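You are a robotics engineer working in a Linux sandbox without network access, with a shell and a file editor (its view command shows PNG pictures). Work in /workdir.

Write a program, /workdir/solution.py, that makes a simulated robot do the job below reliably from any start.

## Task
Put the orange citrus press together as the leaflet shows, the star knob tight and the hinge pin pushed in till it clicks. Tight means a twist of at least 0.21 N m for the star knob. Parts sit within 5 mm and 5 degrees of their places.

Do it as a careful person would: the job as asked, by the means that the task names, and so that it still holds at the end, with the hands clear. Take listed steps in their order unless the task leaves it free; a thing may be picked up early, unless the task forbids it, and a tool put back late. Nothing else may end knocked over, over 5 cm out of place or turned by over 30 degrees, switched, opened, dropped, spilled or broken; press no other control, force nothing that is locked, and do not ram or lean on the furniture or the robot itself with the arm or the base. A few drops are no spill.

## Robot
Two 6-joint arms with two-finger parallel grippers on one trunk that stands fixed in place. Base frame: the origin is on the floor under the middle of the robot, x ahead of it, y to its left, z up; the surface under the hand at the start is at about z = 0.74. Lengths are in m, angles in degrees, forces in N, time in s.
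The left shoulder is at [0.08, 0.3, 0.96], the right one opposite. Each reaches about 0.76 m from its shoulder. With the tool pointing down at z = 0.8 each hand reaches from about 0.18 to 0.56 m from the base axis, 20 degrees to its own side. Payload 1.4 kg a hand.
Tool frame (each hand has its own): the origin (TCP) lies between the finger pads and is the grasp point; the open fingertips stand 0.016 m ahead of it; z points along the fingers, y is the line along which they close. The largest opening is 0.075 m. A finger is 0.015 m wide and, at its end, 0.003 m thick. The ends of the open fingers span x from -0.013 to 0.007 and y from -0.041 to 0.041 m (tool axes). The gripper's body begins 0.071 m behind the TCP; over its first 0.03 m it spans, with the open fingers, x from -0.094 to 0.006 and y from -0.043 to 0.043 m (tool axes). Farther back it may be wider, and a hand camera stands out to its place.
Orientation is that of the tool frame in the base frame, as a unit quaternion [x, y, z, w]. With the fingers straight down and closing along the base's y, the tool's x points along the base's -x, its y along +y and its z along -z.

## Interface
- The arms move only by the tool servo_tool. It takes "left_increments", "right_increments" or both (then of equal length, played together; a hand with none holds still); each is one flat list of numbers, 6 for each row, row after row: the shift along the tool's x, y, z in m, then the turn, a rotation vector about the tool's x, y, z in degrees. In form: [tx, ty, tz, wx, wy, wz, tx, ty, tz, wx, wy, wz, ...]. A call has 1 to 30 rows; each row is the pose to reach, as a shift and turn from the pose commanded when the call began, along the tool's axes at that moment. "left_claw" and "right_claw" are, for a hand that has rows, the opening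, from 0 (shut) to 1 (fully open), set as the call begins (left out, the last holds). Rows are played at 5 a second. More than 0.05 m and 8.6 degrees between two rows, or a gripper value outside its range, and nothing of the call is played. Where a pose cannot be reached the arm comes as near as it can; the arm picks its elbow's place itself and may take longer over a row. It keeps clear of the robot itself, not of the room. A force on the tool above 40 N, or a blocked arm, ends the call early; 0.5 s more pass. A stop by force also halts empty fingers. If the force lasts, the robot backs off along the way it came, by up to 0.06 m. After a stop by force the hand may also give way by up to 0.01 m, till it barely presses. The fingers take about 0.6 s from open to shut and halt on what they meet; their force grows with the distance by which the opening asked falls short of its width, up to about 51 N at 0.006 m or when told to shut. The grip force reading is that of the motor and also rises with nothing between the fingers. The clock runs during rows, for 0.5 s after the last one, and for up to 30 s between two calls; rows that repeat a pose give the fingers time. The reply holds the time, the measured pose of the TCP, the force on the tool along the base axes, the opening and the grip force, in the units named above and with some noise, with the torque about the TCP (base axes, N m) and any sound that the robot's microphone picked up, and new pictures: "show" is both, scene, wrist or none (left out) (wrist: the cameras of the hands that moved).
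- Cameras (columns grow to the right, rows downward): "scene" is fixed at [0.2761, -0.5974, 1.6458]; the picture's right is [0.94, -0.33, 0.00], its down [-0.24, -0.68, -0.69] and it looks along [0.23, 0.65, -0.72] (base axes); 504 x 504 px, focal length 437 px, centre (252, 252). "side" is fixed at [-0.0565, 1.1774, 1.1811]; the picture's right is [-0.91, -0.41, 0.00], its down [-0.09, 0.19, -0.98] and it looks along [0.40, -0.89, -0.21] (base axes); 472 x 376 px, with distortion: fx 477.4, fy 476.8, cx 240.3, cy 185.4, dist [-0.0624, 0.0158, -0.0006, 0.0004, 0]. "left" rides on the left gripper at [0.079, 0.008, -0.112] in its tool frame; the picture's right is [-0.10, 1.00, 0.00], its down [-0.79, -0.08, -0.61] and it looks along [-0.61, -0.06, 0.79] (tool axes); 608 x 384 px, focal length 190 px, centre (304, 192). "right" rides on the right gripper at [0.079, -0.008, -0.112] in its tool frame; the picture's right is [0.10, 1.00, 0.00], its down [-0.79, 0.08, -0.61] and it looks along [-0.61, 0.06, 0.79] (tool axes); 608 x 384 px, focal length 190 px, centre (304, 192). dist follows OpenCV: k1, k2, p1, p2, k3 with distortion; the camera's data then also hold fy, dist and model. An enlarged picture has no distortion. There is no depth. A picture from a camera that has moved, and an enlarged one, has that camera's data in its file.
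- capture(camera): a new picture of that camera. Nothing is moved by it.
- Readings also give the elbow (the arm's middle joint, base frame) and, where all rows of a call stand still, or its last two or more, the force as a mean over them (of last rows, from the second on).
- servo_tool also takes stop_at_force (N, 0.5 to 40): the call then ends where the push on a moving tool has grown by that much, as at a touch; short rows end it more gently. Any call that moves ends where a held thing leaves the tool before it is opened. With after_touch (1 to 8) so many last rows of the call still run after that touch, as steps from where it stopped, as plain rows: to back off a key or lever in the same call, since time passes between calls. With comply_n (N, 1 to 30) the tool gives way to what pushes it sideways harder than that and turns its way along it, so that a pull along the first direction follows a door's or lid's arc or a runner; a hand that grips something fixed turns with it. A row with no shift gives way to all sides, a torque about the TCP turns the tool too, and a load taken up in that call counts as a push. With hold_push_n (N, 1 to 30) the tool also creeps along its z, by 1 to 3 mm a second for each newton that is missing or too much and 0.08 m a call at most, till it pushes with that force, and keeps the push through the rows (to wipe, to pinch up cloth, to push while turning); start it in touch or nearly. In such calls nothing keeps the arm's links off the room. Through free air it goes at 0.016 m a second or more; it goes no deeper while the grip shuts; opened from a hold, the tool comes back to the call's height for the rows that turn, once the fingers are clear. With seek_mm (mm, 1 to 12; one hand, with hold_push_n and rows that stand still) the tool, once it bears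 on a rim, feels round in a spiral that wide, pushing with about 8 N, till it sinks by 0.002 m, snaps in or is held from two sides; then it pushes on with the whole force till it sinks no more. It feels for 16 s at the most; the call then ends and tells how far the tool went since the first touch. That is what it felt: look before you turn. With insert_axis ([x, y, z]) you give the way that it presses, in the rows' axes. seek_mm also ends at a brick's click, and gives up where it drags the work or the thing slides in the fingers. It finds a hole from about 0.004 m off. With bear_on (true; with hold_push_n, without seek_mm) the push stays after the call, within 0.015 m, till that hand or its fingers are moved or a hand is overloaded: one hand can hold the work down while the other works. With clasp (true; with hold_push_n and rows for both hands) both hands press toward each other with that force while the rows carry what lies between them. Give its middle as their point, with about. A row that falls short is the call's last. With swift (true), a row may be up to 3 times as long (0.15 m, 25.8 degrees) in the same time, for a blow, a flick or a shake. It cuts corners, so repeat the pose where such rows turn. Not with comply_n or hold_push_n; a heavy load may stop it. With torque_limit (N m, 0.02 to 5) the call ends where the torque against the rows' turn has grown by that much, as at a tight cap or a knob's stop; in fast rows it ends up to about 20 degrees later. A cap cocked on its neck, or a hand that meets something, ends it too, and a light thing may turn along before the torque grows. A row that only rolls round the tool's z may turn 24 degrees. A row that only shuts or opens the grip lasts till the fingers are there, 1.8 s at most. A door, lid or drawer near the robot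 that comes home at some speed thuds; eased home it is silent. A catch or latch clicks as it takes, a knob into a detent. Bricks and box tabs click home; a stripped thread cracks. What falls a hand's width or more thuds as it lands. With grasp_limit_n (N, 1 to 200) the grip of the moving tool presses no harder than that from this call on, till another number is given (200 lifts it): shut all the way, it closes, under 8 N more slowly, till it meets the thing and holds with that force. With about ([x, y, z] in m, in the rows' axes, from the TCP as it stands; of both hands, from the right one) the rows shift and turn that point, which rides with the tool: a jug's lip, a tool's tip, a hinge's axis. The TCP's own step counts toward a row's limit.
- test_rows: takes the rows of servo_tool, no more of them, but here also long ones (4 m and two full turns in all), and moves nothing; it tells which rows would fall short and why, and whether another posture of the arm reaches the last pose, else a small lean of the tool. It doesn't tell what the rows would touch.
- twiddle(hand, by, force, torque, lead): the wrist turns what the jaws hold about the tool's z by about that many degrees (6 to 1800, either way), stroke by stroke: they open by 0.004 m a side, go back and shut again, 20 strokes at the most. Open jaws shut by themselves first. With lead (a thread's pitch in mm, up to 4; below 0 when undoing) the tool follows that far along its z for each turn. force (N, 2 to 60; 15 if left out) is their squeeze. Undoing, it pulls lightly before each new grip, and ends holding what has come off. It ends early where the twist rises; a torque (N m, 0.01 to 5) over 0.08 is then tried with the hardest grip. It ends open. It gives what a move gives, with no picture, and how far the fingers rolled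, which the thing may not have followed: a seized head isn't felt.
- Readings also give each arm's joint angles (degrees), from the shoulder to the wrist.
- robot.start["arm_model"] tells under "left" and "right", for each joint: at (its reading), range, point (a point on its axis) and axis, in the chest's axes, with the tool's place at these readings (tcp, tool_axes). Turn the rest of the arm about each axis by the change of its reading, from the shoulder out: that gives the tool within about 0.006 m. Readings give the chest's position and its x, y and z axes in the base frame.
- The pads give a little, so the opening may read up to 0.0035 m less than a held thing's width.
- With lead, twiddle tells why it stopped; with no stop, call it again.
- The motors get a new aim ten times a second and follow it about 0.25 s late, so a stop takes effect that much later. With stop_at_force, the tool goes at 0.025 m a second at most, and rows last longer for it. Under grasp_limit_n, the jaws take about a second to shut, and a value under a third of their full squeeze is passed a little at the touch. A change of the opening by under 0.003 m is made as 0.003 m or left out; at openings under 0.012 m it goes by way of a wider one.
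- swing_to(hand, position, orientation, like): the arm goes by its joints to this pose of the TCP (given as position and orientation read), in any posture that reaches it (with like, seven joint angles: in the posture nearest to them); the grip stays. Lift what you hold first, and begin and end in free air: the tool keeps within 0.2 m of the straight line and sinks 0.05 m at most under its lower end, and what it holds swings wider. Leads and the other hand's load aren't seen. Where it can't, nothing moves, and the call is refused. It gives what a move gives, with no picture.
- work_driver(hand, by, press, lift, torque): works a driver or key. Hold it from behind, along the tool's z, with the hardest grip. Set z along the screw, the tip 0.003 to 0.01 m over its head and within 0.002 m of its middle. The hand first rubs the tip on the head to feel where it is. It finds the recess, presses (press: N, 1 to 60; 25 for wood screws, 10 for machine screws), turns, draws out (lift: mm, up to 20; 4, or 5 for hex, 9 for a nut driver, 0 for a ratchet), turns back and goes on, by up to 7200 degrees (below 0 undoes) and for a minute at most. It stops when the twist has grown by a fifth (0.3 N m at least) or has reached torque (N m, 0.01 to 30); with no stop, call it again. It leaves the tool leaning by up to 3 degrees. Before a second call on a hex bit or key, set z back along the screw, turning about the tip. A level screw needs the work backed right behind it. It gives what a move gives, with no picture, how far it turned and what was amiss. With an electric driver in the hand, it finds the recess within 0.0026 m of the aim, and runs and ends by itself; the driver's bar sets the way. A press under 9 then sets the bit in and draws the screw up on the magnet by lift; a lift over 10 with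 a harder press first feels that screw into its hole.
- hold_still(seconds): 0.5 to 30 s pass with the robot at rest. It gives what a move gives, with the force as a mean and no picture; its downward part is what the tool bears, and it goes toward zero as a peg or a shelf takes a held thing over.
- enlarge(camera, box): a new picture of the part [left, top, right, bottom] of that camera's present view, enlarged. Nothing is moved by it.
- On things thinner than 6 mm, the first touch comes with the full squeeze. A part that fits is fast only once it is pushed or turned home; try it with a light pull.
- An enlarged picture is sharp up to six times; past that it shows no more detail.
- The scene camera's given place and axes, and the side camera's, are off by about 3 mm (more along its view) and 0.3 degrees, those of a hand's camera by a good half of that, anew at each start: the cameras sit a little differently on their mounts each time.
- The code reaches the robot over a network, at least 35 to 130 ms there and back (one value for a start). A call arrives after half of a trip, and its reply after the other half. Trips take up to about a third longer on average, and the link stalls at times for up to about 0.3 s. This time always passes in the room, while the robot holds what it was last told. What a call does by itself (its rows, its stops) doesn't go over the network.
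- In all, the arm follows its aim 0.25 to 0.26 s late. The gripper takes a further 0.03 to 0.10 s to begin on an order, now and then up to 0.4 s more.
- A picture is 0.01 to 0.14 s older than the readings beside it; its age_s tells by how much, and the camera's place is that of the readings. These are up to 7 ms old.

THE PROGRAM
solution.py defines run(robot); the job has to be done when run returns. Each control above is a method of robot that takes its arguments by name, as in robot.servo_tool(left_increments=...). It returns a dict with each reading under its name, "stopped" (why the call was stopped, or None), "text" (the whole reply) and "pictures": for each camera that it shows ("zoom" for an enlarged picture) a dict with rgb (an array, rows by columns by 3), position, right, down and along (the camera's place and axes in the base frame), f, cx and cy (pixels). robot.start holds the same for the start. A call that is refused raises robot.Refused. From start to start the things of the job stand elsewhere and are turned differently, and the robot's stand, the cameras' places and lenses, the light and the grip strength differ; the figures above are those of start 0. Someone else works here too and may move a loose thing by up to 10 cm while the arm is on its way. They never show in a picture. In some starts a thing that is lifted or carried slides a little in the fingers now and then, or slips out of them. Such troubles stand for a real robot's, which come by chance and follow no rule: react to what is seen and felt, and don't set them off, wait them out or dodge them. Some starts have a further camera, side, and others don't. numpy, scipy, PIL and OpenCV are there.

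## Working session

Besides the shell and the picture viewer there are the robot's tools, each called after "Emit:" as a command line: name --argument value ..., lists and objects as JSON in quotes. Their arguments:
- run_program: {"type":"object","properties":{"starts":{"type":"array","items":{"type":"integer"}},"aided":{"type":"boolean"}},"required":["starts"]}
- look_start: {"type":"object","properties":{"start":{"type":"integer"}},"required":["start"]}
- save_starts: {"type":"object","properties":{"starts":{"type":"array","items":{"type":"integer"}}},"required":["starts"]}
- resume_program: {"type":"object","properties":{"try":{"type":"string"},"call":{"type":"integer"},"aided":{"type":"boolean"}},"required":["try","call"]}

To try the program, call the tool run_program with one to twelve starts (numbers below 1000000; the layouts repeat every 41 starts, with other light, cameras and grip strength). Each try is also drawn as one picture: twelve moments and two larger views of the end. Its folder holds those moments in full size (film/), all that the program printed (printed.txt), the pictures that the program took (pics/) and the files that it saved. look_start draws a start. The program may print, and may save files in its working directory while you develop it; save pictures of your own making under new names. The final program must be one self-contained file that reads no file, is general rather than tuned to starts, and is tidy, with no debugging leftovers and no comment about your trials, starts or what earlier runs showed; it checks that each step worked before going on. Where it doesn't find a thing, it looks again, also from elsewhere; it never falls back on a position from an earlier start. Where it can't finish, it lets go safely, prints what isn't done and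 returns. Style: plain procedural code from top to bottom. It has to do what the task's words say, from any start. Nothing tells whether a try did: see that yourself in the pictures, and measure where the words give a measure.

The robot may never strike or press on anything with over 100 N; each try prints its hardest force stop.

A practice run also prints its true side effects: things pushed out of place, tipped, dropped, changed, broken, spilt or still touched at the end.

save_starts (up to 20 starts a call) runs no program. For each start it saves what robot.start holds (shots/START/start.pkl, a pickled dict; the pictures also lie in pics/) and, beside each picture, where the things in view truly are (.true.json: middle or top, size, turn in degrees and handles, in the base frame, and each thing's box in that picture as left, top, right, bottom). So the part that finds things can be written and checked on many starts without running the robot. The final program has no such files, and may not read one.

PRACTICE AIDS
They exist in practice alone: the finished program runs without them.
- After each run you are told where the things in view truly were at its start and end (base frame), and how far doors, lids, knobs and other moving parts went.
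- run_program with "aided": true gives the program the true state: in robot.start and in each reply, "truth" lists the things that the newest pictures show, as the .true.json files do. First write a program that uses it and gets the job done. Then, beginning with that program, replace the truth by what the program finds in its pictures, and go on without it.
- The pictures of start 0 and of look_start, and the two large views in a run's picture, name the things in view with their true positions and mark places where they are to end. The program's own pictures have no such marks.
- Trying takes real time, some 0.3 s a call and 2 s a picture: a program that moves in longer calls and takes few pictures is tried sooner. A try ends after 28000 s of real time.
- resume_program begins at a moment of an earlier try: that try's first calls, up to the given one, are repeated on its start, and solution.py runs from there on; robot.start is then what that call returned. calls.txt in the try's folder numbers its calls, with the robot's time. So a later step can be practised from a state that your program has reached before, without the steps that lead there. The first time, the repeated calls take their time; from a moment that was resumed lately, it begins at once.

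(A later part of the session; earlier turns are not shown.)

```bash
cd /workdir; ls src; wc -l src/[a-w]*.py; cat src/h_plan.py
```

```text
a_base.py
b_mesh.py
c_fit.py
c_match.py
d_parts.py
e_world.py
exp1.py
exp2.py
exp3.py
exp4.py
exp5.py
f_look.py
g_search.py
h_plan.py
i_move.py
j_steps.py
x_motion0.py
y_debug.py
y_state.py
z_aided.py
z_feel.py
z_knob.py
z_pin.py
z_pin2.py
z_stand.py
z_tap.py
z_u.py
z_until.py
   135 src/a_base.py
    88 src/b_mesh.py
   189 src/c_fit.py
   104 src/c_match.py
   156 src/d_parts.py
   178 src/e_world.py
    28 src/exp1.py
    17 src/exp2.py
    55 src/exp3.py
    48 src/exp4.py
    37 src/exp5.py
   140 src/f_look.py
   164 src/g_search.py
   422 src/h_plan.py
   135 src/i_move.py
   824 src/j_steps.py
  2720 total


# ---------------------------------------------------------------- room to move

def obstacles(*without):
    """The surfaces of all parts that are neither held nor named."""
    points = [apply(where(name), SURFACE[name]) for name in PARTS
              if known(name) and name not in without and world['on'][name] not in HANDS]
    return cKDTree(np.vstack(points + [[0, 0, 0]]))


def over_board(points, margin=0.0):
    if not known('board'):
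        return np.ones(np.shape(points)[:-1], bool)
    local = apply(inv(where('board')), points)
    return (np.abs(local[..., :2]) < MESH['board']['V'].max(0)[:2] + margin).all(-1)


def slab_gaps(P):
    ahead, off = P[..., 0] - SLAB_FRONT, np.abs(P[..., 2] - SLAB_MIDDLE) - SLAB_HALF
    return np.hypot(np.maximum(ahead, 0), np.maximum(off, 0)) + np.minimum(np.maximum(ahead, off), 0)


def fixed_gaps(P):
    """How far points are from the table, the board and the robot's trunk."""
    posts = np.hypot(np.hypot(P[..., 0] - 0.06, np.abs(P[..., 1]) - 0.3), np.maximum(P[..., 2] - 1.0, 0)) - 0.065
    return np.minimum(P[..., 2] - np.where(over_board(P, 0.004), BOARD_TOP, TABLE), np.minimum(slab_gaps(P), posts))


def clutter_height(P):
    """How high things that are not looked at may stand around the board and the stand's strip of table."""
    if not known('board') or not known('stand'):
        return np.where(P[..., 0] > 0.2, 0.97, TABLE)
    x, y = P[..., 0], P[..., 1] - where('board')[1, 3]
    height = np.where((y < -0.21) | (y > 0.39), 0.78, TABLE)
    height = np.where((y > 0.48) & (x > 0.2), 0.95, height)
    return np.maximum(height, TABLE + np.minimum(2 * (x - world['far']), 0.3))


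def gripper_at(tools, width):
    points, side, margin = GRIPPER
    across = np.reshape(width, (-1, 1, 1)) / 2 * side[:, None] * tools[:, None, :3, 1]
    return carried(tools, points) + across, margin


def gaps(hand, tools, width, tree, load=None, far=0.02, passing=False):
    """For each tool pose, the least gap (up to far) between the arm, with its load, and anything else.

    The fingers keep off unseen clutter only in passing."""
    def least(P, margin, wary):
        near = np.minimum(tree.query(P, distance_upper_bound=far + np.max(margin))[0], fixed_gaps(P))
        return (np.minimum(near, np.where(wary, P[..., 2] - clutter_height(P), far + 1)) - margin).min(1)

    motor = carried(tools, np.array([(-0.044, 0, -0.1), (-0.044, 0, -0.14)]))
    links = np.concatenate([arm_links(hand, arm_joints(hand, tools)[0])[:, 4:], motor], 1)
    found = np.minimum(least(*gripper_at(tools, width), passing | (GRIPPER[1] == 0)), least(links, 0.048, True))
    if load is not None:
        found = np.minimum(found, least(carried(tools, load), 0.001, passing))
    return np.minimum(found, far)


def room(hand, tools):
    """Degrees left to the nearest joint limit, allowing for the joints' errors."""
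    q = arm_joints(hand, tools)[0]
    return np.minimum(arm_joints(hand, tools)[1], joint_room(q - np.degrees(world['value'][hand + ' joints'])))


# ---------------------------------------------------------------- grasps

def pinch(point, width, leans, depths=(2, 5, 8), about=('z', 0), fitting=(), middle=-3.0, cost=0.0):
    """Grasps across a point of a part (mm), closing along its y turned by about, leaning by each of leans.

    A positive lean lowers the hand's camera. The leans in fitting are those at which the part may be fitted."""
    grasps = []
    for lean in leans:
        for depth in depths:
            x = middle + 5 * np.sin(np.radians(lean))
            T = shift(*np.array(point) / 1000) @ turn(*about) @ turn('y', 180 - lean)
            grasps.append(dict(T=T @ shift(-x / 1000, 0, -depth / 1000), width=width / 1000, fits=lean in fitting,
                               cost=cost + 0.06 * depth + 0.5 * (wrap(lean, 180) / 60) ** 2))
    return grasps


def straddle(frame, width, leans, low, top, fitting=(), cost=0.0):
    """Grasps of a wall that runs along a frame's x: the fingers reach down to low (mm), centred below its top."""
    grasps = []
    for lean in leans:
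        P = GRIPPER[0][GRIPPER[1] == 1] @ rot('y', 180 - lean).T
        rise = low / 1000 - P[:, 2].min()
        x = P[P[:, 2] + rise < top / 1000, 0]
        grasps.append(dict(T=frame @ shift(-(x.min() + x.max()) / 2, 0, rise) @ turn('y', 180 - lean),
                           width=width / 1000, fits=lean in fitting, cost=cost + 0.4 + 0.5 * (lean / 60) ** 2))
    return grasps


def grasps_of(name):
    """The grasps of a part in which the open fingers are clear of it."""
    every, some, flipped = range(-180, 180, 15), range(-60, 61, 10), ('z', 180)
    if name == 'stand':
        grasps = [g for k in range(4)
                  for g in pinch((0, 0, 180), 19.6, range(-30, 51, 10), (2,), ('z', 90 * k), cost=3.0 * (k % 2))]
    elif name == 'ring':
        grasps = (pinch((29, 0, 21.5), 13.6, (0,), (8,), fitting=(0,))
                  + pinch((30, 0, 21.5), 13.6, (4,), (8,), fitting=(4,))
                  + pinch((-2, 0, 20), 33, every, (2, 8)) + pinch((-2, 0, 20), 33, every, (2, 8), flipped))
        for a in range(-135, 136, 45):
            for side in (90, -90):
                wall = shift(0.085) @ turn('z', a) @ shift(0.044) @ turn('z', side)
                grasps += straddle(wall, 11, some, 2.5, 11.6, range(31) if abs(a) == 90 else (), 0.3)
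    elif name == 'funnel':
        leans = range(-40, 71, 5)
        grasps = [g for side in (0.0445, -0.0445) for g in straddle(shift(0, side), 5, leans, 38, 50, leans)]
        for side in (1, -1):
            grasps += pinch((0, -47 * side, 41.2), 17.5, (0,), (10.5,), ('x', 90 * side), cost=0.4)
        grasps += pinch((0, 0, 4.5), 31.2, range(90, 271, 15), (6, 10), cost=0.3)
    elif name == 'cone':
        grasps = straddle(np.eye(4), 49, range(-45, 61, 5), 4.8, 14, range(-30, 51))
        for about in (('z', 0), flipped):
            by_brim = pinch((0, 1.5, 37), 1.5, some, (11,), about, cost=0.5)
            grasps += [dict(g, T=turn('x', 90) @ g['T']) for g in by_brim]
    elif name == 'head':
        grasps = (pinch((-1, 0, 21), 33, range(-180, 180, 10), (2, 6), fitting=(0, 10, 20, 30))
                  + pinch((-1, 0, 21), 33, every, (2, 6), flipped))
        for side in (90, -90):
            grasps += pinch((-1, 0, 18), 36, every, (2, 6), ('x', side), cost=0.2)
    elif name == 'knob':
        grasps = pinch((0, 0, 15), 30, (0,), (4,), fitting=(0,), middle=0.0, cost=-0.2)
        for a in (0, 30):
            grasps += pinch((0, 0, 15), 30 + a / 20, range(-180, 180, 10), (4, 8, 12), ('z', a), cost=a / 300)
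            grasps += pinch((0, 0, 8), 30 + a / 20, range(-125, -99, 5), (8, 12), ('z', a), cost=0.3)
        grasps += straddle(shift(0, 0, 0.023) @ turn('z', 30) @ turn('y', 180), 31.5, range(-50, 51, 10), 2.5, 12.8)
        for a in (90, -90):
            grasps += pinch((0, 0, 11.5), 23, (0, 20, 40), (4,), ('x', a), cost=0.6)
    elif name == 'lever':
        grasps = pinch((75, 0, 0), 11.2, range(-90, 91, 10), (4,), fitting=(0, 10, 20))
        for about in (('z', 0), flipped):
            grasps += pinch((108, 0, 0), 11.2, every, (4,), about, cost=0.2)
        by_handle = [g for a in every for g in pinch((144, 0, 0), 21, range(-45, 46, 15), (4, 8), ('x', a), cost=0.6)]
        grasps += by_handle + [dict(g, T=shift(0.144) @ turn('z', 180) @ shift(-0.144) @ g['T']) for g in by_handle]
    else:
        grasps = (pinch((-14, 0, 0), 22, some, (8.5, 10.5), flipped, (-10, 0))
                  + pinch((-11, 0, 0), 22, range(-90, 91, 10), (8.5, 10.5)))
    tools, widths = np.array([g['T'] for g in grasps]), np.array([open_for(g) for g in grasps])
    tree, clear = cKDTree(SURFACE[name]), np.ones(len(grasps), bool)
    for width in (widths, widths - 0.008):
        P, margin = gripper_at(tools, width)
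        clear &= (tree.query(P, distance_upper_bound=0.02)[0] - margin).min(1) > 0.0017
    return [g for g, ok in zip(grasps, clear) if ok]


def open_for(grasp):
    return min(grasp['width'] + 0.02, 0.075)


def stand_off(name):
    """From a grasp to where the hand waits before it and goes after it."""
    return shift(-0.04, 0, -0.005) if name == 'stand' else shift(0, 0, -0.03 if name == 'knob' else -0.045)


def lookout(hand, name, tool):
    """The pose nearest to this one from which the hand's camera sees a part past the robot's slab."""
    tools = moved([tool] * 9, np.linspace(0, 0.064, 9)[:, None] * (1, 0, 0))
    eyes = (tools @ world['value'][hand + ' camera'])[:, None, None, :3, 3]
    rays = eyes + np.linspace(0, 1, 30)[:, None] * (corners(name)[::3, None] - eyes)
    seen = (slab_gaps(rays).min(-1) > 0.003).mean(-1)
    free = (gaps(hand, tools, 0.06, obstacles()) > 0.003) & (room(hand, tools) > 1)
    return tools[(np.minimum(seen, 0.9) * (free | (np.arange(9) == 0))).argmax()]


def overlook(hand, tool):
    """A pose well above this one, leaning away from the shoulder as far as the wrist needs."""
    across = np.cross(tool[:3, 3] - SHOULDER[hand], UP)
    tools = np.array([pose(rot(across, lean) @ tool[:3, :3], tool[:3, 3] + 0.085 * UP) for lean in range(0, 41, 5)])
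    return tools[np.minimum(room(hand, tools), 3).argmax()]


# ---------------------------------------------------------------- which hand takes a part, how, and where to

LIFT = 0.03


def hold_costs(hand, name, poses, grasps, tree, entry=None, least_gap=0.0009, least_room=1.5):
    """For each pose of a part and each grasp: its cost (inf if it can't be done) and the best symmetric turn."""
    turned = SYMMETRY[name][None] @ np.array([g['T'] for g in grasps])[:, None]
    width = np.array([open_for(g) for g in grasps]) - 0.008 * (entry is not None)
    along = LIFT * UP if entry is None else entry

    def stages(k):
        tools = poses[k[0]] @ turned[k[1:]]
        return np.stack([tools, tools @ stand_off(name), moved(tools, along / 2), moved(tools, along)])

    heights = np.einsum('pi,gtij->pgtj', poses[:, 2], turned)
    ok = (heights[..., :3] @ GRIPPER_TIPS.T).min(-1) + heights[..., 3] > TABLE
    ok &= np.array([entry is None or g['fits'] for g in grasps])[:, None]
    strain, cost, k = np.full(ok.shape, np.inf), np.full(ok.shape, np.inf), np.nonzero(ok)
    spare = room(hand, stages(k)).min(0)
    strain[k] = np.where(spare > least_room, 2 * np.exp(-np.abs(spare) / 5) + np.exp(-np.abs(spare) / 30), np.inf)
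    # A round part's turns are checked for collisions from the handiest on, as long as one could be better.
    for turns in np.moveaxis(np.argsort(strain, -1)[..., :6], -1, 0):
        best_yet = cost.min(-1) - 0.15 * (len(poses) > 1)
        left = np.nonzero(np.take_along_axis(strain, turns[..., None], -1)[..., 0] < best_yet)
        for n in range(0, len(left[0]), 400):
            k = tuple(index[n:n + 400] for index in (*left, turns[left]))
            cost[k] = strain[k]
            for stage in range(2 if entry is None else 4):
                gap_left = gaps(hand, stages(k)[stage], width[k[1]], tree, far=0.008)
                touching = np.maximum(0.0009 - gap_left, 0) * 1500 + 3 * (gap_left < 0.0009)
                cost[k] += np.where(gap_left > least_gap, 0.5 * (1 - gap_left / 0.008) ** 2 + touching, np.inf)
                k = tuple(index[gap_left > least_gap] for index in k)
    return cost.min(-1) + [g['cost'] for g in grasps], cost.argmin(-1)


def board_spots(name, rests, count, seed=0):
    """Poses, drawn at random, in which a part would lie wholly on the board."""
    dice, spots = np.random.default_rng(seed), []
    while len(spots) < count:
        at = apply(where('board'), [*np.sin(dice.uniform(-1.4, 1.4, 2)) * (0.135, 0.165), 0])
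        lie = rest_pose(name, rests[len(spots) % len(rests)])
        T = shift(*at[:2], BOARD_TOP) @ turn('z', dice.uniform(0, 360)) @ lie
        P = apply(T, MESH[name]['shell'])
        if over_board(P[P[:, 2] < BOARD_TOP + 0.008], -0.004).all():
            spots.append(T)
    return np.array(spots)


def crowds(tree, name, spots):
    """At which of these poses a part would come too near to the points of a tree."""
    return np.isfinite(tree.query(carried(spots, MESH[name]['shell']), distance_upper_bound=0.012)[0]).any(1)


def free_spots(name, rests, count):
    spots = board_spots(name, rests, count)
    return spots[~crowds(obstacles(name), name, spots)]


def release_costs(name, grasps):
    """What it costs to put down a part that is held by one grasp with the hand posed as for another.

    Only the knob may be let go a little aslant; it rights itself."""
    G, width = np.array([g['T'] for g in grasps]), np.array([g['width'] for g in grasps])
    angle = np.degrees(np.arccos(np.clip(G[:, :3, 2] @ G[:, :3, 2].T, -1, 1)))
    alike = (G[:, :3, 1] @ G[:, :3, 1].T > 0.999) & (angle < 21) & (width[:, None] == width) & (name == 'knob')
    return np.where(np.eye(len(G), dtype=bool), 0, np.where(alike, 0.05 + (angle / 25) ** 2, np.inf))


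def cheapest_way(name, ignored=(), keep_clear=None):
    """The first carry of the cheapest chain of carries to a part's place, or with keep_clear only out of that room.

    The chain may take up the room of the ignored parts. Gives None if there is none."""
    grasps, tree = grasps_of(name), obstacles(name, *ignored)
    count, release = len(grasps), release_costs(name, grasps)

    def costs(poses, **options):
        found = [hold_costs(hand, name, poses, grasps, tree, **options) for hand in HANDS]
        return np.hstack([f[0] for f in found]), np.hstack([f[1] for f in found])

    def tool(T, k, turns):
        return T @ SYMMETRY[name][turns[k]] @ grasps[k % count]['T']

    (first,), (first_turns,) = costs(where(name)[None], least_gap=-0.002)
    for tried_name, tried_hand, T in world['tried']:
        if tried_name == name:
            like = [np.exp(-gap(T, g['T'])[1] / 20 - gap(T, g['T'])[0] / 0.03) for g in grasps]
            first.reshape(2, -1)[HANDS.index(tried_hand)] += 0.7 * np.array(like)
    last = np.full(2 * count, np.inf)
    if keep_clear is None:
        last = costs(place_of(name)[None], entry=ENTRY[name] * way_out(name))[0][0]
    total, k, spot, tools = (first + last).min(), (first + last).argmin(), None, []
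    spots, takes, turns, puts = [], [], [], []
    for seed, effort in enumerate((1, 3, 6, 6, 6, 6)):
        if total < (5 if seed < 2 else np.inf) or np.isinf(first).all():
            break
        rests = [(0, 0)] if seed == 0 and tilt_of(where(name)) < 45 else STEADY[name]
        more = board_spots(name, rests, effort * max(80, 30000 // count // len(SYMMETRY[name])), seed)
        more = more[~crowds(tree, name, more) & (keep_clear is None or ~crowds(keep_clear, name, more))]
        for T, take, turned in zip(more, *costs(more)):
            if np.isfinite(take).any():
                take += sum(1.5 * crowds(cKDTree(corners(part)), name, T[None])[0] for part in ignored)
                spots, takes, turns = spots + [T], takes + [take], turns + [turned]
                puts.append((take.reshape(2, 1, -1) + release).min(-1).ravel())
        if not spots:
            continue
        # What is left to do with the part in each grasp, and with the part lying at each spot.
        holding = last
        for _ in range(5):
            lying_there = (takes + holding).min(1) if keep_clear is None else np.zeros(len(spots))
            by_spot = np.array(puts) + lying_there[:, None] + 2
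            holding = np.minimum(last, by_spot.min(0))
        if (first + by_spot).min() < total:
            s, k = np.unravel_index((first + by_spot).argmin(), by_spot.shape)
            put = k - k % count + (takes[s].reshape(2, -1)[k // count] + release[k % count]).argmin()
            tools = [tool(spots[s], j, turns[s]) for j in (put, (takes[s] + holding).argmin())]
            total, spot = (first + by_spot).min(), spots[s] @ SYMMETRY[name][turns[s][put]]
    if np.isinf(total):
        return None
    tools = np.array(tools + [tool(where(name), k, first_turns)])
    taken = gripper_at(np.vstack([tools, tools @ stand_off(name)]), 0.06)[0].reshape(-1, 3)
    way = dict(name=name, hand=HANDS[k // count], grasp=grasps[k % count], turn=first_turns[k], spot=spot, cost=total)
    if spot is not None:
        way['release'] = tools[0] @ inv(way['grasp']['T'])
        taken = np.vstack([taken, apply(spot, SURFACE[name])])
    return dict(way, room=cKDTree(taken))


def level_knob():
    """A knob on its side rests on one of its lobes or on two, which a picture from afar tells only roughly."""
    if 'knob' in loose_parts() and 45 < tilt_of(where('knob')) < 135:
        T = where('knob')
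        world['value']['knob'] = T @ turn('z', wrap(np.degrees(np.arctan2(T[2, 1], T[2, 0])), 30))


def rough_way(name):
    """A grasp from above across the middle of a small part, square to it or not, that only gets it out of a corner."""
    grasps, T = [], where(name)
    for yaw in range(0, 360, 10):
        frame = inv(T) @ pose(rot('z', yaw), middle_of(name, T))
        width = 1000 * np.ptp(apply(inv(frame), MESH[name]['V'])[:, 1])
        if width < 50:
            grasps += [dict(g, T=frame @ g['T']) for g in pinch((0, 0, 0), width, range(-30, 31, 10), (6, 9, 12))]
    found = [hold_costs(hand, name, T[None], grasps, obstacles(name), least_gap=-0.002) for hand in HANDS if grasps]
    if not found or not np.isfinite([f[0] for f in found]).any():
        return None
    costs, turns = np.array(found)[:, :, 0].transpose(1, 0, 2)
    h, k = np.unravel_index(costs.argmin(), costs.shape)
    return dict(name=name, hand=HANDS[h], grasp=grasps[k], turn=int(turns[h, k]), rough=True)


def choose_carry(name, keep_clear=None):
    """The next carry toward a part's place: of that part, or else of one that is in its way."""
    level_knob()
    way = cheapest_way(name, keep_clear=keep_clear)
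    if way is None and keep_clear is None:
        others = [part for part in loose_parts() if part != name]
        wanted = cheapest_way(name, others)
        for part in others if wanted else ():
            if way is None and crowds(wanted['room'], part, where(part)[None])[0]:
                way = cheapest_way(part, keep_clear=wanted['room'])
    way = way or (None if in_press(name) else rough_way(name))
    if way is None:
        forget(name)
        raise Trouble('no hand can take the ' + TITLE[name] + ' and bring it on')
    relabel(way['name'], SYMMETRY[way['name']][way['turn']])
    return way


def holding_costs(hand, name, poses, entry=None):
    """What it costs the hand to bring the part that it holds to each of these poses."""
    grasp = dict(T=inv(world['value'][name]), width=opening(hand), fits=True, cost=0.0)
    return hold_costs(hand, name, poses, [grasp], obstacles(), entry, least_gap=-0.001, least_room=0)[0][:, 0]


def handiest(hand, name, T, entry):
    """Of the poses that look like T, the one to which the hand best brings the part that it holds."""
    poses = T @ SYMMETRY[name]
    tools = poses @ inv(world['value'][name])
    tree, worth = obstacles(), np.inf
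    for stage in (tools, moved(tools, entry), tools @ stand_off(name)):
        clear = gaps(hand, stage, opening(hand) + 0.01, tree, far=0.012)
        worth = np.minimum(worth, np.minimum(room(hand, stage), 30) - 3000 * (0.012 - clear))
    return poses[worth.argmax()]


# ---------------------------------------------------------------- the stand's own place

STAND_MIDDLE = shift(0.058)
STRIP = (0.2, 0.392)  # The free strip of table, along the board's y.


def upright(T):
    """The stand set squarely on the table where the middle of its foot is."""
    return shift(*(T @ STAND_MIDDLE)[:2, 3], TABLE) @ turn('z', yaw_of(T)) @ inv(STAND_MIDDLE)


def stand_path(start, by):
    """Upright poses in which the stand turns by that angle and comes near the robot, keeping to its strip."""
    board, middle = where('board'), (start @ STAND_MIDDLE)[:3, 3]
    front = apply(board, [-0.15, 0.1, 0])[0]
    goal = np.clip(middle[0], *(np.clip(front, (0.25, 0.29), 0.345) + STAND_MIDDLE[0, 3]))
    beside, path = apply(inv(board), middle)[1], [upright(start)]
    for s in np.linspace(0, 1, int(max(abs(goal - middle[0]) / 0.02, abs(by) / 12)) + 3)[1:]:
        turned = turn('z', yaw_of(start) + s * by) @ inv(STAND_MIDDLE)
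        half = (apply(turned, MESH['stand base']['V']) @ board[:3, 1]).max()
        beside += np.clip(max(min(beside, STRIP[1] - half), STRIP[0] + half) - beside, -0.008, 0.008)
        x = middle[0] + s * (goal - middle[0])
        path.append(shift(x, (beside - apply(inv(board), [x, 0, TABLE])[1]) / board[1, 1], TABLE) @ turned)


def stand_carry(start, yaw, grasps):
    """The cheapest way for the left hand to slide the stand to that yaw: its cost, the grasp and the path."""
    best = (np.inf, None, None)
    short = wrap(yaw - yaw_of(start))
    for by in (short, short - np.copysign(360, short)):
        path = stand_path(start, by)
        tools = path[:, None] @ np.array([g['T'] for g in grasps])
        roll = arm_joints('left', tools)[0][..., 5]
        spare = np.minimum(room('left', tools).min(0), room('left', tools[[0, -1]] @ stand_off('stand')).min(0))
        spare -= 1000 * (np.abs(np.diff(roll, axis=0)).max(0) > 90)
        cost = np.where(spare > 2.5, 2 * np.exp(-np.maximum(spare, 0) / 5) + [g['cost'] for g in grasps], np.inf)
        if cost.min() + abs(by) / 200 < best[0]:
            best = (cost.min() + abs(by) / 200, grasps[cost.argmin()], path)
    return best


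def choose_stand_carry():
    """The first carry of the cheapest way to turn the stand's pad away from the robot: its grasp and its path."""
    grasps = grasps_of('stand')
    best = stand_carry(where('stand'), 0, grasps)
    for yaw in range(-165, 181, 15):
        cost, grasp, path = stand_carry(where('stand'), yaw, grasps)
        if grasp:
            cost += 1.5 + min(stand_carry(path[-1], 0, grasps)[0], 10 + abs(yaw) / 10)
        if cost < best[0]:
            best = (cost, grasp, path)
    if not best[1]:
        raise Trouble('the stand is out of reach')
    return best[1:]


def stand_is_handy():
    distance, angle = gap(where('stand') @ STAND_MIDDLE, stand_path(where('stand'), 0)[-1] @ STAND_MIDDLE)
    return distance < 0.014 and abs(yaw_of(where('stand'))) < 20
```

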